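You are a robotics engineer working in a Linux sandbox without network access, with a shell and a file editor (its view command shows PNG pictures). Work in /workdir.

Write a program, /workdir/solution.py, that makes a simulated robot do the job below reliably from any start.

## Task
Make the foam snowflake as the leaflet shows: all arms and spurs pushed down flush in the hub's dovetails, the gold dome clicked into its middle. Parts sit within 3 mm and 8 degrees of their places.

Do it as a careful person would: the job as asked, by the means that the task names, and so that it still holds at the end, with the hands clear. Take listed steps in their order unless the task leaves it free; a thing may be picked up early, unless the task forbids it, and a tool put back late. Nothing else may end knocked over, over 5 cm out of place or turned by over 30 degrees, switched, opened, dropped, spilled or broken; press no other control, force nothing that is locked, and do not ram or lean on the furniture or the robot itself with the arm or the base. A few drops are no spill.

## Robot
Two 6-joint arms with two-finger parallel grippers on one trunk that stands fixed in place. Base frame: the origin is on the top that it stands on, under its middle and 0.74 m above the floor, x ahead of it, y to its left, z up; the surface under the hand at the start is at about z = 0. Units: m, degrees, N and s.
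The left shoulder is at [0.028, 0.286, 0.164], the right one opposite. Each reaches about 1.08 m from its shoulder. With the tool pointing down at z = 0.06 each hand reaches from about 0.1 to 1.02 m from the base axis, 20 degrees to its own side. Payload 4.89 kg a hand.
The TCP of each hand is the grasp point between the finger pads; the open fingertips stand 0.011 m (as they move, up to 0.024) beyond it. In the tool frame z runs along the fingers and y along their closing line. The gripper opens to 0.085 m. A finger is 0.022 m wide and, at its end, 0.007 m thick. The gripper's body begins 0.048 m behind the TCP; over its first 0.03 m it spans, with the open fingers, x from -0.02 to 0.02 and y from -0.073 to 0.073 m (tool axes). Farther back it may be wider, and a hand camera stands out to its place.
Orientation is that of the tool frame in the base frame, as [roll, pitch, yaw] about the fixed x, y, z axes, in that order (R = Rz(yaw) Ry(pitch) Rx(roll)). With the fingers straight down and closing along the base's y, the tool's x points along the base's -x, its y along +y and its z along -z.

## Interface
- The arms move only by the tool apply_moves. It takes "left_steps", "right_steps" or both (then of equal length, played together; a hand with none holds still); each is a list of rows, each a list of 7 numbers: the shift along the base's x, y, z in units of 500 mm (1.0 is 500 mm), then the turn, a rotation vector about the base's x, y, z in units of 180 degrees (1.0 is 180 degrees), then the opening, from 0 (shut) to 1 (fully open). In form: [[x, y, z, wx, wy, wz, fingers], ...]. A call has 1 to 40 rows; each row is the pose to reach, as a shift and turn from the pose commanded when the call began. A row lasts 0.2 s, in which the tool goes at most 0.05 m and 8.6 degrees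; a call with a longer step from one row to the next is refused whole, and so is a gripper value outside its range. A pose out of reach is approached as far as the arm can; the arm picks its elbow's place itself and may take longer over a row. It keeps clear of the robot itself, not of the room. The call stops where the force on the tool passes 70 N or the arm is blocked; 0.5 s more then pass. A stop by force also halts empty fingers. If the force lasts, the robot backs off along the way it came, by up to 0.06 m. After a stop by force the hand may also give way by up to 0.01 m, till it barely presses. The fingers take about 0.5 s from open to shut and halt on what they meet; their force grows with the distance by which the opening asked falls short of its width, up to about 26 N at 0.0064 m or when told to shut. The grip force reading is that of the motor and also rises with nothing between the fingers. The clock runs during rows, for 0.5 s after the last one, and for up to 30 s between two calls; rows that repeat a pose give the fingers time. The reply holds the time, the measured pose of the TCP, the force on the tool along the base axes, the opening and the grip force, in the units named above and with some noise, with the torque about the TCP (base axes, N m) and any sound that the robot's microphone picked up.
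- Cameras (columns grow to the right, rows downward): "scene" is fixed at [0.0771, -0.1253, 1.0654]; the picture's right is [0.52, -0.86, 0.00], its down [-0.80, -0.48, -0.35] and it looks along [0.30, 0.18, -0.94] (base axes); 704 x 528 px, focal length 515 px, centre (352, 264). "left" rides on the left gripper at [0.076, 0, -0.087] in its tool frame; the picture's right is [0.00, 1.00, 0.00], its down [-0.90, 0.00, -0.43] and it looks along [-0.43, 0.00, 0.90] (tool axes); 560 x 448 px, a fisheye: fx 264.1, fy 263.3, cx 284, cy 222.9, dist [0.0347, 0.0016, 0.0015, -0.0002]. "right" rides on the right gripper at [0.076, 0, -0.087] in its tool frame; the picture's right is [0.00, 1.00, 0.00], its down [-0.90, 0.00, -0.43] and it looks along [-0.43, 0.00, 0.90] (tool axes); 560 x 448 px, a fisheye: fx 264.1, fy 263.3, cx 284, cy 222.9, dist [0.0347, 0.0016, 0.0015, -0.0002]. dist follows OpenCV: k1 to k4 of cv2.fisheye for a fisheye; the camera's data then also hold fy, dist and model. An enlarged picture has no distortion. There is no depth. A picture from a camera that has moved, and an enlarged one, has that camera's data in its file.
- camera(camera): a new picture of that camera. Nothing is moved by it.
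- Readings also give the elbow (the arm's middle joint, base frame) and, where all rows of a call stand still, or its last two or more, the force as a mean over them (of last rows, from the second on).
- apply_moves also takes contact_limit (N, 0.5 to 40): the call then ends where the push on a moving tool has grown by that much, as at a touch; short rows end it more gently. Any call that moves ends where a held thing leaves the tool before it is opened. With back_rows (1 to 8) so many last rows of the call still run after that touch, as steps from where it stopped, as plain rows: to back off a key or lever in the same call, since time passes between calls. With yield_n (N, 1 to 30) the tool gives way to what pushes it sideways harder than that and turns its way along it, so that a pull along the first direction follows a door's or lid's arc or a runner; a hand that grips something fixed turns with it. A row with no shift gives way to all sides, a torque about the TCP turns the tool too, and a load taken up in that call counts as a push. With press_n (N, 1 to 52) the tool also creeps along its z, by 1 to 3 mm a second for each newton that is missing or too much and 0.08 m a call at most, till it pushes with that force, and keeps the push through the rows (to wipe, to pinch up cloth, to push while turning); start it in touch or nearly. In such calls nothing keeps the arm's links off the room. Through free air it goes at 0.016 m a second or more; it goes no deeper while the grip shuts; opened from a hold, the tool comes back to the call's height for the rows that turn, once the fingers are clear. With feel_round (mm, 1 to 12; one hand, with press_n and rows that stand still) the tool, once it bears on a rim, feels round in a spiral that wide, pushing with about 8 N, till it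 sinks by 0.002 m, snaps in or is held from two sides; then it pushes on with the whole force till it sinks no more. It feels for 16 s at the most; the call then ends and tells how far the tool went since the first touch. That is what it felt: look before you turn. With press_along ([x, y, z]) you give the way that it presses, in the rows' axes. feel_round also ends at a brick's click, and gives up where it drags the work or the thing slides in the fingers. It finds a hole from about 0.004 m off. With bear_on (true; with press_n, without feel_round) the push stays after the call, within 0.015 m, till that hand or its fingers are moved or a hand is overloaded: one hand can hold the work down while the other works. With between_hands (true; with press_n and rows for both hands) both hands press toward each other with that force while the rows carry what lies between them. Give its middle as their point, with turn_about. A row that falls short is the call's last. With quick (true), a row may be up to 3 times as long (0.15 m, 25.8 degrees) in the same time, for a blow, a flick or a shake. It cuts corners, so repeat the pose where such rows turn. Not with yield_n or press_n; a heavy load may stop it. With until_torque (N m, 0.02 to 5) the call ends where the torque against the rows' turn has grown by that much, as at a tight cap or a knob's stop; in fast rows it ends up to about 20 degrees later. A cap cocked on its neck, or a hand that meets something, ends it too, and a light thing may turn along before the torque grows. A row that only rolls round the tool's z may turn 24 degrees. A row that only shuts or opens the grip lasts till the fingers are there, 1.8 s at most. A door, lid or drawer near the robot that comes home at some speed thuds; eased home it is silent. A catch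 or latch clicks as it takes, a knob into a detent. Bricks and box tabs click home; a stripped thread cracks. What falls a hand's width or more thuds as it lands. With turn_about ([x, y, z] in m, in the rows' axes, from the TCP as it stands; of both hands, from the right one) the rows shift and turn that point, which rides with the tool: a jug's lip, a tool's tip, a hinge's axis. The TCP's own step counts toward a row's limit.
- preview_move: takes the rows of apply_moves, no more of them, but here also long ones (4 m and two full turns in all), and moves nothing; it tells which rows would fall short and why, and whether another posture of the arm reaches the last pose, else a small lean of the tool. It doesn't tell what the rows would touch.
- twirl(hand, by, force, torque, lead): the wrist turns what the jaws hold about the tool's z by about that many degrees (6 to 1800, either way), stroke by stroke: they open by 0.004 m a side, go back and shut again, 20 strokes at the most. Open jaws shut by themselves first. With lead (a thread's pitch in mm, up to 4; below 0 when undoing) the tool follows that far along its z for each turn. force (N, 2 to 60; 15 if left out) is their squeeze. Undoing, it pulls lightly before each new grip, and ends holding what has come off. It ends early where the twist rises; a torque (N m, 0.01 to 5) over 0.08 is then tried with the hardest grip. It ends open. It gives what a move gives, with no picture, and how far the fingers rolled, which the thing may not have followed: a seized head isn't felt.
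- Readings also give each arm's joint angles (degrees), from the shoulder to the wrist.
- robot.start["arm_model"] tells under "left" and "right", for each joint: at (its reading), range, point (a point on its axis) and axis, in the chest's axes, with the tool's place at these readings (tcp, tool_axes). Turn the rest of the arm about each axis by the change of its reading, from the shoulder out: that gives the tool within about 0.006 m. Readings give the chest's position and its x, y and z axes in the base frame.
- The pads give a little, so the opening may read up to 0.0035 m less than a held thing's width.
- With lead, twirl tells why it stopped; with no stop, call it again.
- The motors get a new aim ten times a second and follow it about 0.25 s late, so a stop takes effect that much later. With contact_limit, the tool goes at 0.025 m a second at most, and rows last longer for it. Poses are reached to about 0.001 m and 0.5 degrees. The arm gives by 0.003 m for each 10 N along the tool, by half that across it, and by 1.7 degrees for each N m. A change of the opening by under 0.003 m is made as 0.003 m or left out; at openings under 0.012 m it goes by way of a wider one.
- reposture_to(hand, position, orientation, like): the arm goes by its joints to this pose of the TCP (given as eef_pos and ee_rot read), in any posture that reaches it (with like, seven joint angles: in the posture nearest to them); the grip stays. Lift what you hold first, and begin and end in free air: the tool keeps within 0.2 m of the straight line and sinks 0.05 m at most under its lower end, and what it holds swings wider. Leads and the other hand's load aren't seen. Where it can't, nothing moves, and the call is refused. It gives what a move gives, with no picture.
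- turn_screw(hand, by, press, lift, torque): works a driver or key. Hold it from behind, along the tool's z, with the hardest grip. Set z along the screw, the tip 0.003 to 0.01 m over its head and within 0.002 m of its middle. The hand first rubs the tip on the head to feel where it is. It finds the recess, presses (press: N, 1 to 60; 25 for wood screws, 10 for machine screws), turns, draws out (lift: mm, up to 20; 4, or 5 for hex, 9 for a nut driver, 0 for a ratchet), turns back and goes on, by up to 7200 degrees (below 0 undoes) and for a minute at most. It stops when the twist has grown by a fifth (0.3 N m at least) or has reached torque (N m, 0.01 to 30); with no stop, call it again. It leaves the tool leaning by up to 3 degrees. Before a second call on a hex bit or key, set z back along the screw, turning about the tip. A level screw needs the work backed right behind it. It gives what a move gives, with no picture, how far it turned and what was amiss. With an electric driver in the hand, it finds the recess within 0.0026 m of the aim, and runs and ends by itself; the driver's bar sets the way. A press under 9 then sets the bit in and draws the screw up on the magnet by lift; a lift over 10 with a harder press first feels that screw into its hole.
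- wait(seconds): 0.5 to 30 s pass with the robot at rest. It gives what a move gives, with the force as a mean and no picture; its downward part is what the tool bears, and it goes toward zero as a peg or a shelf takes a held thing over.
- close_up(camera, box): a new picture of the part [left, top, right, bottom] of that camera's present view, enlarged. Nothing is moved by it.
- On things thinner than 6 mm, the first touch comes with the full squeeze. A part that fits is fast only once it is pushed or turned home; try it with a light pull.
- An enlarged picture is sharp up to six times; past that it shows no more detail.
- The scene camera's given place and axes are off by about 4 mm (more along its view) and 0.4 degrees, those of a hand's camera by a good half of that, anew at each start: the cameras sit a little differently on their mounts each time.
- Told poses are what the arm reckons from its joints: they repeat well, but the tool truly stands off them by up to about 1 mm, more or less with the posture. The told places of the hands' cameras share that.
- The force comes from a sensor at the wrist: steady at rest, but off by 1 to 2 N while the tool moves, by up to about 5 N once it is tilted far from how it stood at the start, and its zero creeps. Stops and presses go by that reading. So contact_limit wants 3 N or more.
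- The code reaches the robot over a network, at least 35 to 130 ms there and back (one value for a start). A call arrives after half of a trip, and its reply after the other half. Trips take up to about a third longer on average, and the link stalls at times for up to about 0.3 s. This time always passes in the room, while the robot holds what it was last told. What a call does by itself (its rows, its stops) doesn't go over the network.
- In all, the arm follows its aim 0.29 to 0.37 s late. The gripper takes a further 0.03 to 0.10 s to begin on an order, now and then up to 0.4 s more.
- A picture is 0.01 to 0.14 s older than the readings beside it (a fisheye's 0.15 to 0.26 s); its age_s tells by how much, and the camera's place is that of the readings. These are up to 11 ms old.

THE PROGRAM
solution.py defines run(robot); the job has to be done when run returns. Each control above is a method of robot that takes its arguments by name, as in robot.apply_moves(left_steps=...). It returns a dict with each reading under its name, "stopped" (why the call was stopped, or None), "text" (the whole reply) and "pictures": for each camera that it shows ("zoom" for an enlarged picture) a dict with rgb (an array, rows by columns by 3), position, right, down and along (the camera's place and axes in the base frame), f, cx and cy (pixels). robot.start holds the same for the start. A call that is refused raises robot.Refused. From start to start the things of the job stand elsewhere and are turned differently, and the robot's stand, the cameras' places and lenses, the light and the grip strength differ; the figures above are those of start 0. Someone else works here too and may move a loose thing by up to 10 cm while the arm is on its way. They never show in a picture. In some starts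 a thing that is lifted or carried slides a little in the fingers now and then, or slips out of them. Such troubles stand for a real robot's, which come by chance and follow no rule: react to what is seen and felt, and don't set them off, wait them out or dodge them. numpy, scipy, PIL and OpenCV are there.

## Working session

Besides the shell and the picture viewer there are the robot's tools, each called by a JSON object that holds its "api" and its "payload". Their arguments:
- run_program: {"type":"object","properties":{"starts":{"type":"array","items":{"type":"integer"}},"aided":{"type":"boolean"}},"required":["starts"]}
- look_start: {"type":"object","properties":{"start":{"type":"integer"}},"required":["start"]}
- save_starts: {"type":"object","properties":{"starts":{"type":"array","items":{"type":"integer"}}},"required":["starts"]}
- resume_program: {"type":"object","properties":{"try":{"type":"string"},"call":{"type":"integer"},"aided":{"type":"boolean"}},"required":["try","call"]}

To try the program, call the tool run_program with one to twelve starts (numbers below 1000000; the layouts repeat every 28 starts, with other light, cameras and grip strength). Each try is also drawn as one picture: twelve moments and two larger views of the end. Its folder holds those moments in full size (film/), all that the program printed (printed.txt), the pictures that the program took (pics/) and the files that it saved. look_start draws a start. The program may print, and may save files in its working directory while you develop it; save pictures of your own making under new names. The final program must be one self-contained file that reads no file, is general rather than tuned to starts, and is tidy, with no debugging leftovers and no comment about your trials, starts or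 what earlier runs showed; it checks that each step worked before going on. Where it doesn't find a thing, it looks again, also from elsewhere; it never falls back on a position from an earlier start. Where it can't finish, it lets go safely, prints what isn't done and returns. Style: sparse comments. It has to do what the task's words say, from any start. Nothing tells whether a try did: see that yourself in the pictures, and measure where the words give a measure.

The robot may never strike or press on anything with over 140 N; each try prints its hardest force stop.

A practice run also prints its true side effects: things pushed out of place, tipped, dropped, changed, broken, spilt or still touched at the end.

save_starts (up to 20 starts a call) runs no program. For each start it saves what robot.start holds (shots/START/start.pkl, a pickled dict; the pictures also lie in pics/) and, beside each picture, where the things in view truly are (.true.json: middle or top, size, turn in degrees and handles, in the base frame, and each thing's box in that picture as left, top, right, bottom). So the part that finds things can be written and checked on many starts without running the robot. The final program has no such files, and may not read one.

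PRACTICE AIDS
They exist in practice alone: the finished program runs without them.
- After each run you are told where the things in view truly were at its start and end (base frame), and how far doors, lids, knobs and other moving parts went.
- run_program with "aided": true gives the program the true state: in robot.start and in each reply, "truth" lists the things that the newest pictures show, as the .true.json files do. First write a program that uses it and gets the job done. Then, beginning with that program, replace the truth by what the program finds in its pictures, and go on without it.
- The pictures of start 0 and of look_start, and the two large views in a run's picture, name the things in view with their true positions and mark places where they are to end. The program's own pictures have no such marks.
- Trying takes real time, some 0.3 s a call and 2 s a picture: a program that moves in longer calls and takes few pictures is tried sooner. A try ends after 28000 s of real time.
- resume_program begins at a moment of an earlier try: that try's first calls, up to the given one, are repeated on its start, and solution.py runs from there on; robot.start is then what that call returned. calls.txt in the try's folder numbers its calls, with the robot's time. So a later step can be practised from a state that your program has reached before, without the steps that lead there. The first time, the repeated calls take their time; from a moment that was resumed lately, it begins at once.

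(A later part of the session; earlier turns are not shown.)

```bash
cd /workdir; cat src/c_hand.py src/d_world.py src/e_plan.py
```

```text
# ---------------------------------------------------------------- the arms

class Setback(Exception):
    """A step did not work out, and the scene has to be looked at again."""


def fingertip(opening):
    """How far the fingertips stand beyond the TCP."""
    return (np.sqrt(57.15 ** 2 - (opening / MM / 2 - 5.5) ** 2) - 32.56) * MM


@functools.lru_cache(maxsize=None)
def finger_boxes(opening_mm):
    tip, face = fingertip(opening_mm * MM) / MM, opening_mm / 2
    return [Box((-width, side * face, tip - start), (width, side * (face + thickness), tip - end), spacing)
            for side in (-1, 1)
            for width, thickness, start, end, spacing in
            ((11, 7, 0, 37, 4), (7.5, 13, 7, 37, 4), (11, 19, 32, 48, 8), (14, 33, 46, 75, 11))]


PALM = Box((-20, -73, -56), (20, 73, -100))
HOUSING = [Box((-20, -73, -48), (20, 73, -100)), Box((-40, -40, -90), (40, 40, -185)),
           Box((-58, -25, -86), (103, 25, -135))]
HOUSING_POINTS = np.concatenate([box.hull for box in HOUSING])


@functools.lru_cache(maxsize=None)
def finger_points(opening_mm):
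    return np.concatenate([box.hull for box in finger_boxes(opening_mm)])


class Hand:
    """One arm with its gripper and camera."""
    SHOULDER_HEIGHT, UPPER_ARM, FOREARM = 0.164, 0.425, 0.392
    WRIST_OFFSET, WRIST_LENGTH, TOOL_LENGTH = 0.134, 0.1, 0.242
    ROLL_LIMIT = np.radians(164)

    def __init__(self, robot, name, readings):
        self.robot, self.name, self.readings = robot, name, readings
        self.side = 1 if name == "left" else -1
        self.base = np.array([0.06, 0.42 * self.side, 0])
        self.aim = self.at
        self.opening = FULL_OPENING
        self.mount = np.eye(4)
        self.calibrated = False
        self.load = None
        self.depth_errors = dict.fromkeys(SHAPES, 0.0)
        self.heard = ""
        self.wide = self.wide_from = None

    @property
    def at(self):
        rot = Rotation.from_euler("xyz", self.readings[self.name + "_ee_rot"], degrees=True)
        return pose(rot.as_matrix(), self.readings[self.name + "_eef_pos"])

    @property
    def gap(self):
        return self.readings[self.name + "_finger_gap"]

    @property
    def force(self):
        return np.array(self.readings[self.name + "_wrist_force"])

    def wrist_axes(self, wrist, along):
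        """The axis of the arm's pitch joints, and that of the wrist's middle joint."""
        x, y, _ = wrist - self.base
        swing = np.arctan2(y, x) + self.side * np.arcsin(min(self.WRIST_OFFSET / np.hypot(x, y), 1))
        across = np.array([-np.sin(swing), np.cos(swing), 0])
        return across, unit(np.cross(along, across))

    def posture(self, at):
        """A tool pose as the wrist's bearing and reach, the TCP's height, the tool's lean in x and y, and its roll."""
        out, along = at[:3, 0], at[:3, 2]
        wrist = at[:3, 3] - self.TOOL_LENGTH * along
        back = -self.wrist_axes(wrist, along)[1]
        x, y, _ = wrist - self.base
        return np.array([np.arctan2(y, x), np.hypot(x, y), at[2, 3], along[0], along[1],
                         np.arctan2(np.cross(back, out) @ along, back @ out)])

    def tool_pose(self, posture):
        bearing, reach, height, lean_x, lean_y, roll = posture
        along = np.array([lean_x, lean_y, -np.sqrt(1 - lean_x ** 2 - lean_y ** 2)])
        wrist = self.base + reach * np.array([np.cos(bearing), np.sin(bearing), 0])
        back = -self.wrist_axes(wrist, along)[1]
        out = back * np.cos(roll) + np.cross(along, back) * np.sin(roll)
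        x, y, _ = wrist + self.TOOL_LENGTH * along
        return pose(np.column_stack([out, np.cross(along, out), along]), [x, y, height])

    def wrist_points(self, at):
        wrist = at[:3, 3] - self.TOOL_LENGTH * at[:3, 2]
        across, ahead = self.wrist_axes(wrist, at[:3, 2])
        knee = wrist - self.WRIST_LENGTH * ahead
        return np.array([wrist, wrist + 0.03 * ahead, knee, knee + self.side * self.WRIST_OFFSET * across])

    def self_room(self, at, opening):
        """How far the wrist and the gripper keep from this arm's base, shoulder and upper arm."""
        wrist, _, knee, forearm_end = self.wrist_points(at)
        out = unit(forearm_end - knee)
        top = self.base + [0, 0, self.SHOULDER_HEIGHT]
        shoulder = top - self.WRIST_OFFSET * out
        span = np.linalg.norm(knee - shoulder)
        cos = np.clip((self.UPPER_ARM ** 2 + span ** 2 - self.FOREARM ** 2) / (2 * span * self.UPPER_ARM), -1, 1)
        upper_arm = cos * (knee - shoulder) + np.sqrt(1 - cos ** 2) * np.cross(knee - shoulder, self.side * out)
        capsules = [(top - [0, 0, 0.1], top + [0, 0, 0.02], 0.06), (shoulder - 0.024 * out, top, 0.06),
                    (shoulder, shoulder + self.UPPER_ARM * unit(upper_arm), 0.052)]
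        thick = np.r_[np.linspace(forearm_end + 0.013 * out, knee - 0.1 * (wrist - knee), 6),
                      np.linspace(knee, wrist, 4), apply(at, np.linspace([0, 0, -0.26], [0, 0, -0.095], 6))]
        thin = apply(at, np.r_[finger_points(round(opening / MM))[::3], [[0.083, 0, -0.095]]])
        return min(min(from_segment(thick, a, b).min() - 0.04, from_segment(thin, a, b).min()) - radius
                   for a, b, radius in capsules)

    def reaches(self, at, opening=30 * MM, margin=48 * MM):
        if at[2, 2] > -0.5:
            return False
        _, reach, _, _, _, roll = self.posture(at)
        from_other = np.linalg.norm((at[:3, 3] - self.base * [1, -1, 1])[:2])
        return (0.17 < reach < 0.85 and from_other > 0.3 and abs(roll) < self.ROLL_LIMIT
                and (reach > 0.42 or self.self_room(at, opening) > margin))

    def sweep(self, start, goal):
        """Poses from start to goal that keep away from the arm's base and from the end of its roll."""
        a, b = self.posture(start), self.posture(goal)
        count = max(gap_between(start, goal)[0] / 0.04, (np.linalg.norm((b - a)[3:]) + abs(b[0] - a[0])) / 0.14)
        return [self.tool_pose(p) for p in np.linspace(a, b, int(count) + 2)[1:-1]] + [goal]

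    def offsets(self, path):
        """The poses as shifts and turns from the commanded one, in the units of the robot's rows."""
        here, spin, rows = self.aim, np.zeros(3), []
        for at in path:
            short = Rotation.from_matrix(at[:3, :3] @ here[:3, :3].T).as_rotvec() / np.pi
            spin = min(short, short - 2 * unit(short), key=lambda v: np.linalg.norm(v - spin))
            rows.append(np.r_[(at[:3, 3] - here[:3, 3]) / 0.5, spin])
        return rows

    def steps(self, rows):
        return {self.name + "_steps": [[*map(float, row), float(self.opening / FULL_OPENING)] for row in rows]}

    def can_follow(self, path):
        path = path[::-1][::len(path) // 40 + 1][::-1]
        try:
            reply = self.robot.preview_move(**self.steps(self.offsets(path)))
        except self.robot.Refused as why:
            log("preview refused", why)  #D
            return False
        if "every row is in reach" not in reply["text"]: log("preview", self.name, reply["text"][:400])  #D
        return "every row is in reach" in reply["text"]

    def follow(self, path, opening=None, step=48 * MM, rest=1, limit=None):
        """Goes through the poses, until the push has grown by `limit`. Returns why it was stopped, or None."""
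        if opening is not None:
            self.opening = opening
        rows = [np.zeros(6)]
        for end in self.offsets(path):
            change = end - rows[-1]
            count = max(np.linalg.norm(change[:3]) * 0.5 / step, np.linalg.norm(change[3:]) * 180 / 8.4)
            rows += list(np.linspace(rows[-1], end, int(count) + 2)[1:])
        rows = rows[1:] + rows[-1:] * rest
        if len(rows) > 40 or max(np.linalg.norm(row[3:]) for row in rows) > 0.95:
            if len(path) == 1:
                path = [self.aim @ twist(untwist(inv(self.aim) @ path[0]) / 2), path[0]]
            half = len(path) // 2
            return self.follow(path[:half], None, step, 0, limit) or self.follow(path[half:], None, step, rest, limit)
        reply = self.robot.apply_moves(**self.steps(rows), **({"contact_limit": limit} if limit else {}))
        self.readings.update(reply)
        self.aim = self.at if reply["stopped"] or gap_between(self.at, path[-1])[0] > 8 * MM else path[-1]
        self.heard += " ".join(line for line in reply["text"].splitlines() if line.startswith("heard"))
        logmove(self, path[-1], reply)  #D
        return reply["stopped"]

    def go(self, path, opening=None, rest=1):
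        """A move through free air, after which the commanded pose lies within half a motor step of the measured one."""
        stopped = self.follow(path, opening, rest=rest)
        at, half_step = self.at, spread(0.55, 0.5)
        lag = np.r_[self.aim[:3, 3] - at[:3, 3], untwist(self.aim @ inv(at))[3:]]
        lag = twist(np.clip(lag, -half_step, half_step))
        self.aim = pose(lag[:3, :3] @ at[:3, :3], at[:3, 3] + lag[:3, 3])
        distance, angle = gap_between(at, path[-1])
        if stopped or distance > 15 * MM or angle > 5:
            raise Setback(stopped or "the arm fell short")

    def grip(self, opening):
        self.follow([self.aim], opening, rest=3)

    def view(self, pic):
        boxes = [*finger_boxes(max(round(self.gap / MM) - 2, 0)), PALM]
        keep(self, pic)  #D
        return View(pic, self.mount, [(box, self.at) for box in boxes])

    def picture(self):
        self.wide, self.wide_from = self.robot.camera(camera=self.name)["pictures"][self.name], self.at
        return self.view(self.wide)

    def close_up(self, points):
        """An enlarged picture that shows these points."""
        if self.wide is None:
            self.picture()
        wide = View(self.wide, self.mount)
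        uv = wide.project(apply(self.wide_from @ inv(self.at), points))
        lo = np.clip(uv.min(0) - 8, 0, wide.size - 40)
        hi = np.clip(uv.max(0) + 8, lo + 40, wide.size)
        return self.view(self.robot.close_up(camera=self.name, box=[int(v) for v in (*lo, *hi)])["pictures"]["zoom"])


# ---------------------------------------------------------------- what is where

FLIP = turn("y", 180)
DOME_SLOT = 12
SLOTS = {"spur": range(0, 12, 2), "arm": range(1, 12, 2), "dome": [DOME_SLOT]}

# The kit's fixed parts, from the point of the table under the hub.
TABLE = Box((-900, -1500, -50), (1500, 1500, 0), 1000)
KIT_BOARD = Box((-158, -410, 0), (362, 410, 12), 100)
DOME_HOLDER = Box((112, -222, 12), (156, -178, 22), 10)
LEAFLET, LEAFLET_AT = Box((0, -212, 0), (20, 212, 330)), shift(0.161, 0, BOARD) @ turn("y", 36)
WALL = Box((400, -1500, 0), (900, 1500, 1000), 1000)


def kind_of(slot):
    return next(kind for kind, slots in SLOTS.items() if slot in slots)


def in_hub(slot):
    """A seated part's pose in the hub's frame."""
    return shift(z=THICK / 2) if slot == DOME_SLOT else turn("z", 30 * slot) @ shift(HUB_RIM + 0.6 * MM)


@dataclass(eq=False)
class Part:
    kind: str
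    at: np.ndarray
    moves: int = 0

    @property
    def shape(self):
        return SHAPES[self.kind]

    @property
    def middle(self):
        return apply(self.at, self.shape.middle)

    @property
    def on_side(self):
        return self.kind != "dome" and abs(self.at[2, 1]) > abs(self.at[2, 2])


class World:
    def __init__(self):
        self.kit = self.hub = None
        self.seated = set()
        self.loose = []

    def seat(self, slot):
        return self.hub @ in_hub(slot)

    def free_slots(self, kind):
        return [slot for slot in SLOTS[kind] if slot not in self.seated]

    def next_kind(self):
        return next((kind for kind in SLOTS if self.free_slots(kind)), None)

    def leaflet(self):
        return [] if self.kit is None else [(LEAFLET, self.kit @ LEAFLET_AT)]

    def fixtures(self):
        kit = [] if self.kit is None else [(box, self.kit) for box in (KIT_BOARD, DOME_HOLDER, WALL)]
        return [(TABLE, np.eye(4)), *kit, *self.leaflet()]

    def placed(self, without=None):
        return [(SHAPES[kind_of(slot)], self.seat(slot)) for slot in self.seated if slot != without]

    def flake(self):
        return [] if self.hub is None else [(SHAPES["hub"], self.hub), *self.placed()]

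    def things(self, without=None):
        """The hub and all parts, apart from one loose part."""
        return self.flake() + [(part.shape, part.at) for part in self.loose if part is not without]

    def near(self, point, radius, without=None):
        return [(shape, at) for shape, at in self.things(without) if np.linalg.norm(at[:3, 3] - point) < radius + 0.09]

    def room(self, hand, at, opening, without=None):
        """The least room round the hand at this pose, less what its bulkier parts should keep."""
        obstacles = self.fixtures() + self.near(at[:3, 3], 0.2, without)
        fingers = apply(at, finger_points(round(opening / MM)))
        return min(distances(fingers, obstacles).min(),
                   distances(fingers, self.leaflet() or obstacles).min() - 3 * MM,
                   distances(apply(at, HOUSING_POINTS), obstacles).min() - 7 * MM,
                   distances(hand.wrist_points(at), self.fixtures()).min() - 85 * MM)

    def over_board(self, pts, margin):
        local = apply(inv(self.kit), pts)[:, :2]
        return ((local > KIT_BOARD.lo[:2] + margin) & (local < KIT_BOARD.hi[:2] - margin)).all(1)

    def height_over_ground(self, shape, at):
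        pts = apply(at, shape.hull)
        return (pts[:, 2] - BOARD * self.over_board(pts, 7 * MM)).min()

    def settled(self, kind, at, eye):
        """A seen pose, put face up and, if it lies level, moved along the line of sight onto what bears it."""
        if kind != "dome" and (at[2, 1] if abs(at[2, 1]) > abs(at[2, 2]) else at[2, 2]) < 0:
            at = at @ turn("x", 180)
        part = Part(kind, at)
        flat = level(*part.middle, heading(at)) @ turn("x", 90 * part.on_side) @ shift(*-part.shape.middle)
        ground = BOARD * self.over_board([part.middle], -3 * MM)[0]
        height, sight = apply(flat, part.shape.hull)[:, 2].min() - ground, part.middle - eye
        if gap_between(flat, at)[1] > (8 if part.on_side else 3):
            return at
        for rise, tolerance in ((0, 14 if kind == "dome" else 11), (Dome.PEG, 7), (THICK, 7)):
            resting = shift(*(sight * (rise - height) / sight[2])) @ flat
            if distances(apply(resting, part.shape.hull), self.flake()).min() > -4 * MM:
                return resting if abs(height - rise) < tolerance * MM else at
        return at


# ---------------------------------------------------------------- planning

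HOVER, LOOK_OPENING = 60 * MM, 45 * MM
TRAVEL_HEIGHTS = (0.095, 0.14, 0.2, 0.27, 0.34)
WIDTH = {"spur": 16 * MM, "arm": 17.7 * MM, "dome": 43 * MM}
SPUR_LENGTH = 54 * MM
RELEASE = 8 * MM


@dataclass
class Grasp:
    tool: np.ndarray  # in the part's frame, once the fingers are shut
    width: float
    opening: float
    roll: float = 0  # about the part's length, when it is put down
    skew: np.ndarray = field(default_factory=lambda: np.eye(4))  # how the fingers turn the part as they shut

    def on(self, part):
        return part.at @ self.skew @ self.tool


@dataclass
class Plan:
    hand: Hand
    part: Part
    grasp: Grasp
    goal: np.ndarray
    slot: int = None


def lifted(tool):
    return shift(z=15 * MM) @ backed(tool, 35 * MM)


def pinch(frame, width, slack, roll=0):
    """A grasp that comes down the frame's z, closes along its y, and has the fingertips at its origin."""
    return Grasp(frame @ shift(z=fingertip(width - 4 * MM)) @ FLIP, width, width + slack * MM, roll)


def leaning_pinch(x, z, yaw, pitch, askew, width, slack, base=np.eye(4), roll=0):
    """Like pinch, leaning so that the pads' lower corner stays at the height z."""
    z += 11 * abs(np.sin(np.radians(pitch))) + (width / MM / 2 + slack / 2 + 7) * abs(np.sin(np.radians(askew))) / 2
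    return pinch(base @ shift(x * MM, 0, z * MM) @ turn("ZYX", (yaw, pitch, askew)), width, slack, roll)


def bite(grasp, sides):
    """How far both pads reach past the part, given as points on each of its two sides."""
    x, _, z = np.moveaxis(apply(inv(grasp.tool), sides), -1, 0)
    return np.where(np.abs(x) < 10.5 * MM, fingertip(grasp.width - 4 * MM) - z, -1).max(1).min()


@functools.lru_cache(maxsize=None)
def fitting_grasps(kind):
    """Grasps from which the camera sees the part's tail or peg go in."""
    if kind == "dome":
        return [leaning_pinch(0, 3, yaw, 0, 0, WIDTH[kind], slack) for slack in (18, 9) for yaw in range(0, 360, 15)]
    places = {"spur": (18, 22), "arm": (20, 22)}[kind]
    return [leaning_pinch(x, z, 0, 0, 0, WIDTH[kind], slack) for z in (-7, -3) for slack in (14, 9) for x in places]


# End-to-end grasps of a spur on its side, which lay it flat as the hand leans over.
TURNING_GRASPS = [pinch(shift(13 * MM) @ turn("XZY", (-90, 90 * way, 25)) @ shift(-5 * MM, 0, -3.8 * MM),
                        SPUR_LENGTH, 14, roll if way < 0 else 180 - roll)
                  for roll in (10, 22) for way in (-1, 1)]


@functools.lru_cache(maxsize=None)
def ranked_grasps(kind, on_side):
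    """All grasps that can take a part elsewhere, each with a measure of its risk."""
    places = {"spur": (18, 10, 24), "arm": (20, 10, 0), "dome": [0]}[kind]
    yaws = range(0, 360, 30) if kind == "dome" else (0, 180)
    width, top, low, base, roll = WIDTH[kind], THICK / 2, -7, np.eye(4), 0
    if kind == "dome":
        top, low = Dome.SKIRT + 5 * MM, 3
    if on_side:
        width, top, low, base, roll = THICK, WIDTH[kind] / 2, -5, turn("x", -90), 90 if kind == "spur" else 55
    rims = [[[x * (kind != "dome"), side * width / 2, top] for x in np.arange(-16, 17) * MM] for side in (-1, 1)]
    styles = [(0, up, slack, -2 * slack) for up in (0, 4) for slack in (14, 9)]
    styles += [(skew, 0, 12 + abs(skew) / 2, 1.5 * abs(skew) - 20) for skew in (-30, -15, 15, 30) if kind != "dome"]
    ranked = []
    for x, yaw, pitch, askew in itertools.product(places, yaws, range(-48, 49, 12), range(-24, 25, 8)):
        for skew, up, slack, risk in styles:
            grasp = leaning_pinch(x, low + up, yaw, pitch, askew, width, slack, base, roll)
            pivot = base @ shift(x * MM)
            grasp.skew = pivot @ turn("z", skew) @ inv(pivot)
            depth = bite(grasp, apply(pivot, rims))
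            risk += 10 * places.index(x) + 4 * up + abs(pitch) + (8 if skew else 4) * abs(askew)
            if depth > (4.5 * MM if skew else 0):
                ranked.append((risk + 60 * (depth < 4.5 * MM), grasp))
    if kind == "spur":
        for yaw, pitch, aside, deeper in itertools.product((-90, 90), range(-54, 55, 6), range(-6, 7, 3), (0, 2)):
            frame = base @ shift(y=aside * MM)
            grasp = leaning_pinch(13, low - on_side - deeper, yaw, pitch, 0, SPUR_LENGTH, 14, frame, roll)
            if bite(grasp, [[[40 * MM, 0, 0]], [[-14 * MM, 0, 0]]]) > 1.5 * MM:
                ranked.append((abs(pitch) + 3 * abs(aside) + 5 * deeper, grasp))
    return ranked


def moving_grasps(part):
    ranked = sorted(ranked_grasps(part.kind, part.on_side), key=lambda item: item[0] - tilt(item[1].on(part)) / 2)
    return (TURNING_GRASPS if part.on_side and part.kind == "spur" else []) + [grasp for _, grasp in ranked]


class Planner:
    def __init__(self, world, hands):
        self.world, self.hands = world, hands
        self.failed = []  # tool poses in which the fingers got no hold

    def hands_for(self, point):
        return sorted(self.hands, key=lambda hand: np.linalg.norm(point - hand.base))

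    def can_take(self, hand, part, grasp, margin=1.5 * MM):
        tool = grasp.on(part)
        if any(np.less(gap_between(tool, other), (6 * MM, 10)).all() for other in self.failed):
            return False
        wide = max(grasp.opening, LOOK_OPENING)
        return (all(hand.reaches(at, wide) for at in (tool, backed(tool, HOVER), lifted(tool)))
                and self.world.room(hand, tool, grasp.width, part) > margin
                and all(self.world.room(hand, backed(tool, back), grasp.opening) > margin
                        for back in (0, 12 * MM, 25 * MM, HOVER)))

    def can_leave(self, hand, part, grasp, goal):
        tool = goal @ grasp.tool
        return (hand.reaches(tool, grasp.opening) and hand.reaches(lifted(tool), grasp.opening)
                and self.world.room(hand, tool, grasp.width + RELEASE, part) > 1.5 * MM)

    def lies_free(self, part):
        others = self.world.near(part.middle, 0.06, part)
        return not others or distances(apply(shift(z=12 * MM) @ part.at, part.shape.hull), others).min() > -2 * MM

    def in_the_way(self, slot, without=None):
        """The loose parts that lie where this slot's part, or the fingers that bring it, have to go."""
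        kind = kind_of(slot)
        grasp = fitting_grasps(kind)[0]
        fingers = apply(grasp.tool, finger_points(round((grasp.width + RELEASE) / MM)))
        pts = apply(self.world.seat(slot), np.r_[SHAPES[kind].hull, fingers])
        return [part for part in self.world.loose
                if part is not without and distances(pts, [(part.shape, part.at)]).min() < 4 * MM]

    def serves(self, hand, slot):
        return slot == DOME_SLOT or hand.reaches(self.world.seat(slot) @ shift(20 * MM) @ FLIP)

    def fittings(self, hand, part):
        """Ways for this hand to put the part straight into the hub."""
        grasps = (grasp for grasp in fitting_grasps(part.kind) if not part.on_side and self.can_take(hand, part, grasp))
        for grasp in itertools.islice(grasps, 3):
            start = hand.posture(grasp.on(part))[5]
            goals = [(slot, self.world.seat(slot) @ turn("z", yaw)) for slot in self.world.free_slots(part.kind)
                     for yaw in (range(0, 360, 30) if slot == DOME_SLOT else [0])]
            goals.sort(key=lambda goal: (sum(self.serves(h, goal[0]) for h in self.hands),
                                         abs(hand.posture(goal[1] @ grasp.tool)[5] - start)))
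            for slot, goal in goals:
                if self.can_leave(hand, part, grasp, goal) and not self.in_the_way(slot, part):
                    yield Plan(hand, part, grasp, goal, slot)

    def is_handy(self, part):
        """Can some hand go on with a part that lies like this?"""
        slots = self.world.free_slots(part.kind)
        grasps = TURNING_GRASPS if part.on_side else fitting_grasps(part.kind)[:24 if part.kind == "dome" else 1]
        return any(self.can_take(hand, part, grasp, 2 * MM) for grasp in grasps for hand in self.hands
                   if part.on_side or not slots or any(self.serves(hand, slot) for slot in slots))

    def free_places(self, hand, part, grasp, near):
        """Poses to put a part down in, on the board and outside the flake."""
        world = self.world
        spots = np.array(list(itertools.product(np.arange(-0.12, 0.2, 0.02), np.arange(-0.37, 0.38, 0.02), [0.022])))
        spots = apply(world.kit, spots)
        others = [*world.things(part), (DOME_HOLDER, world.kit), *world.leaflet()]
        edges = np.concatenate([apply(at, shape.hull[::3]) for shape, at in others])
        space = np.array([np.linalg.norm(edges - spot, axis=1).min() for spot in spots])
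        space = np.minimum(space, np.linalg.norm(spots - world.hub[:3, 3], axis=1) - FLAKE_RADIUS)
        cost = np.linalg.norm(spots - near, axis=1) - 5 * np.minimum(space, 0.08)
        for spot in [spots[i] for i in np.argsort(cost) if space[i] > 30 * MM][:120]:
            for yaw in range(0, 360, 30):
                at = level(*spot, yaw) @ turn("x", grasp.roll) @ shift(*-part.shape.middle)
                tips = apply(at @ grasp.tool, finger_points(round(grasp.width / MM)))
                at = shift(z=BOARD - min(apply(at, part.shape.hull)[:, 2].min(), tips[:, 2].min() - 2 * MM)) @ at
                pts = apply(at, part.shape.hull)
                if (world.over_board(pts, 5 * MM).all()
                        and np.linalg.norm(pts - world.hub[:3, 3], axis=1).min() > FLAKE_RADIUS + 5 * MM
                        and self.can_leave(hand, part, grasp, at) and distances(pts, others).min() > 12 * MM):
                    yield at

    def removals(self, part):
        """Ways to put a part where it can be taken properly."""
        grasps = moving_grasps(part)
        for hand in self.hands_for(part.middle):
            for grasp in itertools.islice((g for g in grasps if self.can_take(hand, part, g)), 60):
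                places = self.free_places(hand, part, grasp, part.middle)
                handy = (at for at in places if self.is_handy(self.landing(part, grasp, at)))
                for at in itertools.islice(handy, 1):
                    yield Plan(hand, part, grasp, at)

    @staticmethod
    def landing(part, grasp, at):
        """The part as it will lie when let go in this pose."""
        if grasp.roll == 90 or part.kind == "dome":
            return Part(part.kind, at, part.moves + 1)
        return Part(part.kind, level(*at[:2, 3], BOARD + THICK / 2, heading(at)), part.moves + 1)

    def plans(self, kind, active):
        """What could be done next, the best first."""
        world = self.world
        loose = [part for part in world.loose if self.lies_free(part)]
        blocking = [part for slot in world.free_slots(kind) for part in self.in_the_way(slot)]
        wanted = sorted((part for part in loose if part.kind == kind),
                        key=lambda part: (part not in blocking, self.hands_for(part.middle)[0] is not active,
                                          np.linalg.norm(part.middle - world.hub[:3, 3])))
        for choice in (0, 1):
            for part in wanted:
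                yield from itertools.islice(self.fittings(self.hands_for(part.middle)[choice], part), 3)
        neighbours = [part for part in loose for other in world.loose
                      if other.kind == kind and np.linalg.norm(part.middle - other.middle) < 0.1]
        for part in sorted(dict.fromkeys(blocking + wanted + neighbours),
                           key=lambda part: part.moves + 2.5 * (part not in blocking + wanted)):
            if part in loose:
                yield from itertools.islice(self.removals(part), 25)

    def route(self, hand, start, goal, opening, load=None):
        """The lowest clear way between two poses; `load` is a held part with its pose in the hand."""
        part, held = load or (None, None)
        obstacles = self.world.fixtures() + self.world.things(part)

        def clear(at):
            return (self.world.room(hand, at, opening, part) > 8 * MM and hand.self_room(at, opening) > 45 * MM
                    and (not load or distances(apply(at @ held, part.shape.hull), obstacles).min() > 10 * MM))

        for height in TRAVEL_HEIGHTS:
            up, over = (backed(at, max(height - at[2, 3], 0) / max(-at[2, 2], 0.5)) for at in (start, goal))
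            sweep = hand.sweep(up, over)
            if all(map(clear, sweep[:-1])):
                rise = [up, up] if up[2, 3] > start[2, 3] + 5 * MM else []
                return rise + sweep + ([over, goal] if over[2, 3] > goal[2, 3] else [])
        raise Setback("there is no free way for the hand")
```

```bash
cd /workdir; cat src/f_job.py
```

```text
# ---------------------------------------------------------------- the job

MOST_STEPS, MOST_SETBACKS = 100, 15
COARSE, FINE = (5, 3, 1.5, 0.7, 0.3), (2, 1, 0.5, 0.3)
HUB_SPREAD = spread(10, [3, 3, 10])

# Places to look from: x, y to the hand's own side of the hub, z, and the hand's turn to that side.
LOOKOUTS = [(0.29, 0.08, 0.24, 0), (0.33, 0.32, 0.24, 0), (0.49, 0.28, 0.26, 0)]
MORE_LOOKOUTS = [(0.26, 0.0, 0.2, -50), (0.33, 0.2, 0.18, -30), (0.35, 0.48, 0.22, 30), (0.42, 0.12, 0.25, 110),
                 (0.5, 0.42, 0.24, 120)]


@dataclass
class Load:
    part: Part
    grasp: Grasp
    held: np.ndarray  # the part's pose in the tool frame
    sight: np.ndarray = None  # the camera's line of sight to it, likewise

    def hangs_lower(self, distance):
        """Corrects the part's distance from the camera by the height at which it was felt to touch."""
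        self.held = shift(*(self.sight * np.clip(distance, -6 * MM, 6 * MM) / self.sight[2])) @ self.held


def in_slot(error, aside=3 * MM, height=16 * MM, lean=10):
    """Is a part that is so far off its seated pose in its slot, if perhaps not down?"""
    return np.linalg.norm(error[:2, 3]) < aside and -5 * MM < error[2, 3] < height and tilt(error) < lean


class Job:
    def __init__(self, robot):
        self.robot = robot
        readings = dict(robot.wait(seconds=0.5))
        self.hands = [Hand(robot, name, readings) for name in ("right", "left")]
        self.active = None
        self.world = World()
        self.planner = Planner(self.world, self.hands)
        self.home = set()  # the slots whose part is known to be down
        self.rechecked = set()
        self.doubtful = []

    # ------------------------------------------------------------ getting about

    def travel(self, hand, goal, opening=None, rest=3):
        wide = max(hand.gap, hand.opening if opening is None else opening)
        load = hand.load and (hand.load.part, hand.load.held)
        hand.go(self.planner.route(hand, hand.at, goal, wide, load), opening, rest)

    def park(self, hand):
        goal = shift(0.35, 0.6 * hand.side, 0.34) @ FLIP
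        if gap_between(hand.at, goal)[0] > 0.02:
            self.travel(hand, goal, rest=0)

    def use(self, hand):
        for other in self.hands:
            if other is not hand:
                self.park(other)
        self.active = hand

    def visit(self, hand, goal, opening):
        """Goes to a place to look from, if the arm can."""
        self.use(hand)
        if not (hand.reaches(goal) and self.world.room(hand, goal, opening) > 8 * MM
                and hand.can_follow(self.planner.route(hand, hand.at, goal, opening))):
            return False
        self.travel(hand, goal, opening)
        return True

    def lookouts(self, hand, places):
        middle = 0.05 if self.world.kit is None else self.world.kit[1, 3]
        for x, y, z, yaw in places:
            if self.visit(hand, level(x, middle + y * hand.side, z, yaw * hand.side) @ FLIP, 0):
                yield hand.picture()

    # ------------------------------------------------------------ looking

    def fit_hub(self, view, reaches=FINE, others=()):
        world, shape = self.world, SHAPES["hub"]
        others = [*world.placed(), *others]
        at, quality = fit(view, shape, world.hub, reaches, (world.hub, HUB_SPREAD), others)
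        if quality < 0.7:
            for _, guess in search(view, shape, [world.hub @ turn("z", yaw) for yaw in (-4, 0, 4)], 22, 2):
                other, score = fit(view, shape, guess, COARSE, (guess, HUB_SPREAD), others)
                if score > quality + 0.1:
                    at, quality = other, score
        log("   hub", pp(at), tr("hub", at), "%.2f" % quality)  #D
        if quality > 0.45:
            world.hub = at
        return quality > 0.45

    def spot_hub(self, hand, wide):
        world, shape = self.world, SHAPES["hub"]
        if world.hub is not None and self.fit_hub(hand.close_up(apply(world.hub, shape.hull)), COARSE):
            return True
        facing = 0 if world.hub is None else heading(world.hub)
        for x, y, _ in TopView(wide, world.leaflet()).bright_discs():
            guesses = [level(x, y, BOARD + THICK / 2, facing + yaw) for yaw in range(-30, 30, 4)]
            found = search(wide, shape, guesses, 25, 3)
            if found and found[0][0] > 0.3:
                view = hand.close_up(apply(found[0][1], shape.hull))
                results = [fit(view, shape, guess, COARSE, (guess, HUB_SPREAD)) for _, guess in found]
                at, quality = max(results, key=lambda result: result[1])
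                log("hub found", pp(at), "%.2f %.2f" % (found[0][0], quality))  #D
                if quality > 0.45:
                    world.hub = at
                    if world.kit is None:
                        world.kit = level(*at[:2, 3], 0, heading(at))
                    return True
        return False

    def find_hub(self):
        for hand in self.hands:
            for wide in self.lookouts(hand, [(0.36, 0.06, 0.24, 0), *MORE_LOOKOUTS[:2], (0.42, -0.05, 0.3, 0)]):
                if self.spot_hub(hand, wide):
                    return
        raise Setback("the hub is not to be seen")

    def calibrate(self, hand):
        """Finds how the camera sits from two opposite looks at the hub."""
        seen = []
        for yaw in (-70, 110):
            goal = level(*self.world.hub[:2, 3], 0.12, -yaw * hand.side) @ shift(0.035) @ FLIP
            if not self.visit(hand, goal, FULL_OPENING):
                return
            view = hand.close_up(apply(self.world.hub, 1.1 * SHAPES["hub"].hull))
            if not self.fit_hub(view, COARSE):
                raise Setback("the hub is not where it was")
            seen.append(self.world.hub[:3, 3])
        centre = np.r_[np.mean(seen, axis=0)[:2], BOARD + THICK / 2]
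        error = view.at[:3, :3].T @ (centre - seen[-1])
        log("mount", hand.name, error * 1000)  #D
        if np.linalg.norm(error) > 20 * MM:
            raise Setback("two looks at the hub do not agree")
        hand.mount, hand.calibrated = shift(*error), True
        self.world.hub = moved_to(self.world.hub, centre)
        self.world.kit = level(*centre[:2], 0, (heading(self.world.kit) + heading(self.world.hub)) / 2)

    def seat_error(self, view, slot, reaches):
        """Where the part in a slot is, in the frame that it should have, and how well it was seen."""
        world, shape, seat = self.world, SHAPES[kind_of(slot)], self.world.seat(slot)
        others = [(SHAPES["hub"], world.hub), *world.placed(slot)]
        prior = seat, spread([1, 1, 4], 0.5 if slot == DOME_SLOT else 3)
        results = []
        for rise in (0, 5 * MM, 11 * MM):
            results.append(fit(view, shape, seat @ shift(z=rise), reaches, prior, others))
            if results[-1][1] > 0.8:
                break
        at, quality = max(results, key=lambda result: result[1])
        log("   seat", slot, pp(inv(seat) @ at), tr(kind_of(slot), at) if quality > 0.5 else "", "%.2f" % quality)  #D
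        return inv(seat) @ at, quality

    def review_slots(self, hand, wide):
        """Notes which slots hold a part, and which of those parts are not down."""
        world = self.world
        for slot in range(13):
            shape, seat = SHAPES[kind_of(slot)], world.seat(slot)
            if slot not in world.seated and self.seat_error(wide, slot, FINE)[1] < 0.4:
                continue
            error, quality = self.seat_error(hand.close_up(apply(seat, shape.hull)), slot, FINE)
            if quality > (0.4 if slot in world.seated else 0.7) and in_slot(error):
                world.seated.add(slot)
                if error[2, 3] > (5 if slot in self.rechecked else 2.5) * MM:
                    self.home.discard(slot)
                    self.rechecked.add(slot)
            else:
                world.seated.discard(slot)
                self.home.discard(slot)

    def review(self):
        for search_first in (self.world.hub is None, True):
            if search_first:
                self.find_hub()
            hand = self.active
            if self.visit(hand, shift(*self.world.hub[:2, 3], 0.25) @ shift(0.05) @ FLIP, FULL_OPENING):
                wide = hand.picture()
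                if self.spot_hub(hand, wide):
                    if hand.calibrated and np.linalg.norm((self.world.hub - self.world.kit)[:2, 3]) > 2.5 * MM:
                        self.world.kit = level(*self.world.hub[:2, 3], 0, heading(self.world.hub))
                    return self.review_slots(hand, wide)
        raise Setback("the hub is not to be seen from above")

    def identify(self, hand, wide, kind, spot, reach=35):
        """Looks closely for a part of this kind near the spot, and notes it."""
        world, shape = self.world, SHAPES[kind]
        known = world.near(spot, 0.12)
        best, quality, view = None, 0, None
        for leaning in (False, True):
            guesses = ways_to_lie(kind, spot, leaning)
            found = [at for score, at in search(wide, shape, guesses, reach, 6, known) if score > 0.25]
            if not found:
                continue
            if view is None or not view.inside(view.project(apply(found[0], shape.hull))).all():
                around = Box((-50, -50, -10), (50, 50, 10)).hull * (1 if kind == "arm" else 0.7)
                view = hand.close_up(apply(found[0], shape.middle) + around)
            for guess in found:
                prior = guess, spread(15, 0.5 if kind == "dome" and not leaning else 25)
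                at, score = fit(view, shape, guess, COARSE, prior)
                if score > quality + 0.05 * leaning and self.is_plausible(kind, at) and colour_fits(view, kind, at):
                    best, quality = world.settled(kind, at, view.eye), score
            if quality > 0.8:
                break
        log("identify", kind, spot * 1000, "%.2f" % quality, "" if best is None else pp(best @ shift(*shape.middle)) + tr(kind, best))  #D
        if quality > 0.75:
            world.loose.append(Part(kind, best))
        elif quality > 0.55:
            self.doubtful.append((quality, Part(kind, best)))

    def is_plausible(self, kind, at):
        world, shape = self.world, SHAPES[kind]
        overlap = distances(apply(at, shape.hull), world.things()) < -2 * MM
        duplicate = any(np.linalg.norm(apply(at, shape.middle) - apply(where, other.middle)) < 14 * MM
                        for other, where in world.things() if other is shape)
        return -8 * MM < world.height_over_ground(shape, at) < 35 * MM and overlap.mean() < 0.15 and not duplicate

    def missing(self):
        return [kind for kind in SLOTS
                if len(self.world.free_slots(kind)) > sum(part.kind == kind for part in self.world.loose)]

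    def scan(self, hand, wide):
        world = self.world
        for _ in range(2):
            count = len(world.loose)
            for kind, spot in TopView(wide, world.things() + world.leaflet()).blobs():
                x, y, _ = apply(inv(world.kit), spot)
                off_robot = min(np.linalg.norm(spot - other.base) for other in self.hands) > 0.085 and spot[0] > -0.02
                if kind in self.missing() and off_robot and x < 0.38 and abs(y) < 0.58:
                    self.identify(hand, wide, kind, spot)
            if len(world.loose) == count:
                break

    def scan_flake(self, hand, wide):
        """Looks for parts that lie on or against the flake, where their colour does not stand out."""
        for kind in self.missing():
            for x, y in [(0, 0), *(0.08 * turn("z", a)[:2, 0] for a in range(0, 360, 60))]:
                if kind in self.missing():
                    self.identify(hand, wide, kind, apply(self.world.hub, [x, y, 15 * MM]), 48)

    def survey(self):
        """Finds the hub, what is in it, and all loose parts."""
        world = self.world
        world.loose, self.doubtful = [], []
        self.review()
        for hand in self.hands:
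            if not hand.calibrated:
                self.calibrate(hand)
        for places in (LOOKOUTS, MORE_LOOKOUTS):
            for hand in sorted(self.hands, key=lambda hand: hand is not self.active):
                for place in places:
                    for wide in self.lookouts(hand, [place] if self.missing() else []):
                        self.scan(hand, wide)
                        if place is MORE_LOOKOUTS[0]:
                            self.scan_flake(hand, wide)
        for _, part in sorted(self.doubtful, key=lambda item: -item[0]):
            if part.kind in self.missing() and self.is_plausible(part.kind, part.at):
                log("note doubtful", part.kind)  #D
                world.loose.append(part)
        log("survey", sorted(world.seated), [p.kind for p in world.loose], "missing", self.missing())  #D

    def look_again(self, hand, part):
        """Updates a loose part's pose from close by."""
        view = hand.close_up(apply(part.at, part.shape.hull))
        view.blockers += self.world.leaflet()
        prior = part.at, spread(8, 0.5 if part.kind == "dome" and tilt(part.at) < 3 else 10)
        at, quality = fit(view, part.shape, part.at, COARSE, prior, self.world.near(part.middle, 0.05, part))
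        log("   again", part.kind, pp(inv(part.at) @ at), tr(part.kind, at), "%.2f" % quality)  #D
        if quality > 0.65:
            part.at = self.world.settled(part.kind, at, view.eye)
            return
        self.world.loose.remove(part)
        wide = hand.picture()
        self.identify(hand, wide, part.kind, part.middle)
        self.scan(hand, wide)
        if part.kind in self.missing():
            raise Setback(f"the {part.kind} is not where it was")

    def inspect(self, part):
        for hand, yaw in itertools.product(self.planner.hands_for(part.middle), (0, 90, -90, 180)):
            if self.visit(hand, level(*part.middle, yaw) @ shift(0.035, 0, 0.09) @ FLIP, FULL_OPENING):
                return self.look_again(hand, part)

    def fit_load(self, view, shape, hand):
        """The held part's pose, also if it has slid or swung between the pads, and how well it was seen."""
        world, load = self.world, hand.load
        guess, others = hand.at @ load.held, [(SHAPES["hub"], world.hub)]
        slack = spread(4, 1) if load.part.kind == "dome" else spread([4, 1, 4], [0.7, 4, 0.7])

        def evidence(result):
            return (result[1] - 0.25) * len(view.visible_edges(shape, result[0], others)[0])

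        near = fit(view, shape, guess, (3, *FINE), (guess, slack), others)
        if near[1] > 0.7:
            return near
        pivot = inv(load.held) @ shift(z=10 * MM)
        swung = [guess @ pivot @ turn("y", angle) @ inv(pivot) for angle in range(-30, 31, 6)]
        found = search(view, shape, swung, 14, 5, world.near(guess[:3, 3], 0.05, load.part))
        far = [fit(view, shape, start, COARSE, (start, slack * 2), others) for _, start in found]
        far = [result for result in far if abs((inv(guess) @ result[0])[1, 3]) < 2.5 * MM
               and result[1] > near[1] + 0.12 and evidence(result) > 1.2 * evidence(near)]
        return max(far, key=evidence, default=near)

    def look_at_load(self, hand, slot, needed=0.42):
        """Measures the held part and the hub in one picture."""
        world, load = self.world, hand.load
        kind, shape, guess = load.part.kind, load.part.shape, hand.at @ load.held
        hub = SHAPES["hub"].hull
        if kind != "dome":
            shape = shape.squashed(min((hand.gap + 0.2 * MM) / load.grasp.width, 1))
            hub = apply(turn("z", 30 * slot), [[0, -0.04, 0.01], [0, 0.04, 0.01]])
        view = hand.close_up(np.r_[apply(guess, shape.hull[shape.hull[:, 0] < 45 * MM]), apply(world.hub, hub)])
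        at, quality = self.fit_load(view, shape, hand)
        log("   load", pp(inv(guess) @ at), tr(kind, at), "%.2f" % quality)  #D
        if quality < needed:
            raise Setback(f"the {kind} is not to be seen in the fingers")
        if not self.fit_hub(view, (3, *FINE), [(shape, at)]):
            raise Setback("the hub is not where it was")
        # Depth rests on the width of squashed foam. Its error shows whenever the part has not slid across the view.
        change, sight = at[:3, 3] - guess[:3, 3], unit(at[:3, 3] - view.eye)
        if abs(change @ unit(np.cross(sight, at[:3, 1]))) < 1.5 * MM and gap_between(guess, at)[1] < 4:
            hand.depth_errors[kind] = change @ sight
        load.held = inv(hand.at) @ shift(*(-sight * hand.depth_errors[kind])) @ at
        load.sight = hand.at[:3, :3].T @ sight

    # ------------------------------------------------------------ handling

    def take(self, hand, part, grasp):
        tool = grasp.on(part)
        hand.go([backed(tool, 30 * MM)], grasp.opening, rest=0)
        stopped = all(hand.follow([tool], step=5 * MM, limit=5) for _ in range(2))
        if stopped or gap_between(hand.at, tool)[0] > 3 * MM:
            self.planner.failed.append(tool)
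            raise Setback("the fingers met something on their way down")
        hand.grip(0)
        if not 0.4 * grasp.width < hand.gap < grasp.width + 3 * MM:
            self.planner.failed.append(tool)
            hand.grip(grasp.opening)
            raise Setback(f"the {part.kind} is not between the fingers")
        held = inv(hand.at) @ part.at @ grasp.skew
        nominal = inv(grasp.tool)
        hand.load = Load(part, grasp, moved_to(nominal, [held[0, 3], nominal[1, 3], held[2, 3]]))
        way_out = [shift(z=15 * MM) @ hand.aim, lifted(hand.aim)]
        hand.go(way_out if hand.can_follow(way_out) else [backed(hand.aim, HOVER)])
        self.check_load(hand)

    @staticmethod
    def check_load(hand):
        if hand.gap < 0.4 * hand.load.grasp.width:
            raise Setback(f"the {hand.load.part.kind} slipped out of the fingers")

    def release(self, hand):
        """Opens a little and draws the fingers off the part."""
        hand.grip(hand.load.grasp.width + RELEASE)
        self.world.loose = [part for part in self.world.loose if part is not hand.load.part]
        hand.load = None
        hand.follow([backed(hand.aim, 35 * MM)], step=15 * MM, rest=0)
        hand.grip(max(hand.opening, 50 * MM))

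    def put_down(self, hand, goal):
        load = hand.load
        tool = goal @ inv(load.held)
        self.travel(hand, lifted(tool), rest=0)
        self.check_load(hand)
        hand.follow([shift(z=15 * MM) @ tool, tool], step=4 * MM, limit=4)
        self.release(hand)
        self.world.loose.append(self.planner.landing(load.part, load.grasp, goal))

    def line_up(self, hand, slot, target):
        """Brings the held part to a pose given in the hub's frame, by what the camera shows."""
        for _ in range(4):
            hand.go([self.world.hub @ target @ inv(hand.load.held)], rest=2)
            self.check_load(hand)
            self.look_at_load(hand, slot)
            error = untwist(inv(self.world.hub @ target) @ hand.aim @ hand.load.held)
            log("   error", error * [1e3, 1e3, 1e3, 57.3, 57.3, 57.3])  #D
            if (np.abs(error) < spread([0.8, 0.6, 1.2], 1.5)).all():
                return

    def insert(self, hand, slot, goal):
        world, load = self.world, hand.load
        kind, seat = load.part.kind, inv(world.hub) @ goal
        depth = Dome.PEG if slot == DOME_SLOT else THICK

        def tool(height, nudge=0.0):
            return world.hub @ seat @ shift(nudge, 0, height) @ inv(load.held)

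        def lower(path, step, limit):
            """Lowers the part. Returns the height at which it bears on something, or None."""
            stopped = hand.follow(path, step=step, rest=2, limit=limit)
            self.check_load(hand)
            push = hand.force[2] - free
            if stopped or push > 3.5 or hand.at[2, 3] > path[-1][2, 3] + 1.5 * MM:
                return hand.at[2, 3] - tool(0)[2, 3] + push * 0.1 * MM

        self.travel(hand, tool(depth + 30 * MM), rest=0)
        for nudge in np.array([0, 0, 0.8, -0.8]) * MM:
            self.check_load(hand)
            hand.go([tool(depth + 14 * MM)], rest=2)
            free = hand.force[2]
            self.look_at_load(hand, slot)
            short = next((height for height in np.arange(0, 7, 1.5) * MM
                          if world.room(hand, tool(height), load.grasp.width + RELEASE, load.part) > 0), None)
            if short is None or not hand.reaches(tool(short)):
                raise Setback(f"the {kind} has slid too far in the fingers")
            self.line_up(hand, slot, seat @ shift(nudge, 0, depth + 2.5 * MM))
            height = lower([tool(depth + 2 * MM, nudge), tool(0.65 * depth, nudge)], 1.2 * MM, 10)
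            if height is None:
                height = lower([tool(short + (0.5 if slot == DOME_SLOT else -0.6) * MM)], 2.5 * MM, 8)
                if height is None or height < 0.6 * depth:
                    break
            log("note blocked %.1f" % ((height - depth) * 1000))  #D
            load.hangs_lower(height - depth + 0.8 * MM)
        else:
            raise Setback(f"the {kind} does not enter the hub")
        if slot != DOME_SLOT and height is not None and 1.5 * MM < height < 6 * MM:
            log("note bottomed %.1f" % (height * 1000))  #D
            load.hangs_lower(height)
            hand.follow([tool(0.3 * MM)], step=0.6 * MM, limit=5)
        self.look_at_load(hand, slot, needed=0.3)
        error = inv(world.hub @ seat) @ hand.at @ load.held
        log("   in", pp(error))  #D
        if not in_slot(error, 5 * MM, depth - 3 * MM, 18):
            raise Setback(f"the {kind} has not gone into the hub")
        self.release(hand)
        world.seated.add(slot)

    def press(self, hand, slot, force):
        """Pushes the part in a slot down with the fingertips. Returns how far above its seat they were stopped."""
        top = Dome.SKIRT + Dome.CAP if slot == DOME_SLOT else THICK / 2
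        spot = apply(self.world.seat(slot), [0, 0, top + fingertip(0)])
        tool = level(*spot, heading(hand.at) + 180) @ FLIP
        hand.go([shift(z=30 * MM) @ tool], 6 * MM * (kind_of(slot) == "arm"), rest=2)
        free = hand.force[2]
        hand.follow([shift(z=-14 * MM) @ tool], step=2 * MM, limit=force)
        height = hand.at[2, 3] - tool[2, 3] + (hand.force[2] - free) * 0.25 * MM
        log("note felt %.1f" % (height * 1000))  #D
        hand.follow([shift(z=40 * MM) @ tool], rest=0)
        hand.grip(50 * MM)
        return height

    def stand_over(self, slot):
        """The hand that now hovers where it sees the slot."""
        seat = self.world.seat(slot)
        if self.active and np.linalg.norm((self.active.at[:3, 3] - apply(seat, [0.02, 0, 0.05]))) < 0.035:
            return self.active
        for hand, yaw in itertools.product(self.planner.hands_for(seat[:3, 3]), (0, 40, -40)):
            if self.visit(hand, seat @ turn("z", yaw) @ shift(0.02, 0, 0.06) @ FLIP, 50 * MM):
                return hand
        raise Setback("no hand gets over the hub")

    def finish(self, slot):
        """Sees to it that a part that is in its slot is flush, and that the dome has clicked."""
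        hand, shape = self.stand_over(slot), SHAPES[kind_of(slot)]
        latched, felt_down = slot != DOME_SLOT or "snap" in hand.heard, False
        for force in (18, 28, 36, None):
            seat = self.world.seat(slot)
            view = hand.close_up(np.r_[apply(seat, shape.hull), apply(self.world.hub, SHAPES["hub"].hull)])
            if not self.fit_hub(view):
                raise Setback("the hub is not where it was")
            error, quality = self.seat_error(view, slot, FINE)
            if quality < 0.5 or not in_slot(error):
                break
            proud = (apply(error, shape.middle) - shape.middle)[2]
            most, steepest = (4.5 * MM, 7) if felt_down else (1.5 * MM, 5)
            if latched and proud < most and tilt(error) < steepest:
                self.home.add(slot)
                return
            if force:
                felt_down = self.press(hand, slot, force + 6 * (slot == DOME_SLOT)) < 1.6 * MM
                latched = latched or "snap" in hand.heard or force > 30
        self.world.seated.discard(slot)
        raise Setback(f"the {kind_of(slot)} does not sit in the hub")

    def let_go(self, hand):
        """Sets down whatever the hand holds, and gets the hand clear."""
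        hand.follow([backed(hand.at, max(2 * MM, 0.085 - hand.at[2, 3]))], step=15 * MM)
        load = hand.load
        if load and hand.gap > 3 * MM:
            here = apply(hand.at @ load.held, load.part.shape.middle)
            for goal in itertools.islice(self.planner.free_places(hand, load.part, load.grasp, here), 0, 60, 5):
                try:
                    if hand.can_follow(self.planner.route(hand, hand.at, goal @ inv(load.held), hand.gap)):
                        return self.put_down(hand, goal)
                except (Setback, self.robot.Refused):
                    if hand.gap < 3 * MM:
                        break
            else:
                hand.follow([moved_to(hand.at, [*hand.at[:2, 3], 0.03])], step=3 * MM, limit=3)
                return self.release(hand)
        hand.load = None

    # ------------------------------------------------------------ the order of work

    def is_workable(self, plan):
        hand, grasp = plan.hand, plan.grasp
        self.use(hand)
        pick, place = grasp.on(plan.part), plan.goal @ grasp.tool
        try:
            there = self.planner.route(hand, hand.at, backed(pick, HOVER), max(grasp.opening, LOOK_OPENING))
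            across = self.planner.route(hand, lifted(pick), lifted(place), grasp.width, (plan.part, inv(grasp.tool)))
        except Setback:
            return False
        return hand.can_follow(there[::-3][::-1] + [pick] + across[::-3][::-1] + [place, backed(place, 35 * MM)])

    def choose(self, kind):
        """The best workable plan; where there is none, the parts are measured from closer by."""
        for part in [None, *(part for part in self.world.loose if part.kind == kind)]:
            if part in self.world.loose:
                self.inspect(part)
            plan = next(filter(self.is_workable, self.planner.plans(kind, self.active)), None)
            if plan:
                return plan
        self.planner.failed.clear()
        raise Setback(f"no {kind} is to be had")

    def step(self, kind):
        plan = self.choose(kind)
        hand, part, grasp = plan.hand, plan.part, plan.grasp
        log("PLAN", hand.name, part.kind, pp(part.at @ shift(*part.shape.middle)), "slot", plan.slot, "lean %.0f" % (180 - tilt(grasp.on(part))), "roll", grasp.roll, "w %.0f skew %.0f" % (grasp.width * 1000, gap_between(np.eye(4), grasp.skew)[1]), "" if plan.slot is not None else pp(plan.goal))  #D
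        before = part.at
        self.travel(hand, backed(grasp.on(part), HOVER), max(grasp.opening, LOOK_OPENING))
        self.look_again(hand, part)
        distance, angle = gap_between(before, part.at)
        moved = part not in self.world.loose or distance > 10 * MM or angle > 12
        if moved or not self.planner.can_take(hand, part, grasp, 0):
            return
        self.take(hand, part, grasp)
        if plan.slot is None:
            self.put_down(hand, plan.goal)
        else:
            hand.heard = ""
            self.insert(hand, plan.slot, plan.goal)

    def build(self):
        world, known, setbacks = self.world, False, 0
        for _ in range(MOST_STEPS):
            try:
                if not known:
                    if self.active:
                        self.let_go(self.active)
                    self.survey()
                    known = True
                if world.seated - self.home:
                    self.finish(min(world.seated - self.home))
                elif world.next_kind():
                    self.step(world.next_kind())
                else:
                    self.review()
                    if len(self.home) == 13:
                        return
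                    known = world.next_kind() is None
            except (Setback, self.robot.Refused) as why:
                print(f"Looking again: {why}.")
                log("SETBACK", why)  #D
                known, setbacks = False, setbacks + 1
                if setbacks == MOST_SETBACKS:
                    return

    def leave(self):
        for hand in sorted(self.hands, key=lambda hand: hand is not self.active):
            for action in [self.let_go] * (hand is self.active) + [self.park]:
                try:
                    action(hand)
                except (Setback, self.robot.Refused) as why:
                    print(f"The {hand.name} hand did not get clear: {why}.")


def run(robot):
    job = Job(robot)
    try:
        job.build()
    finally:
        undone = Counter(kind_of(slot) for slot in range(13) if slot not in job.home)
        if undone:
            print("Not done, still to be seated:", ", ".join(f"{count} {kind}" for kind, count in undone.items()))
        else:
            print("The snowflake is complete.")
        job.leave()
```

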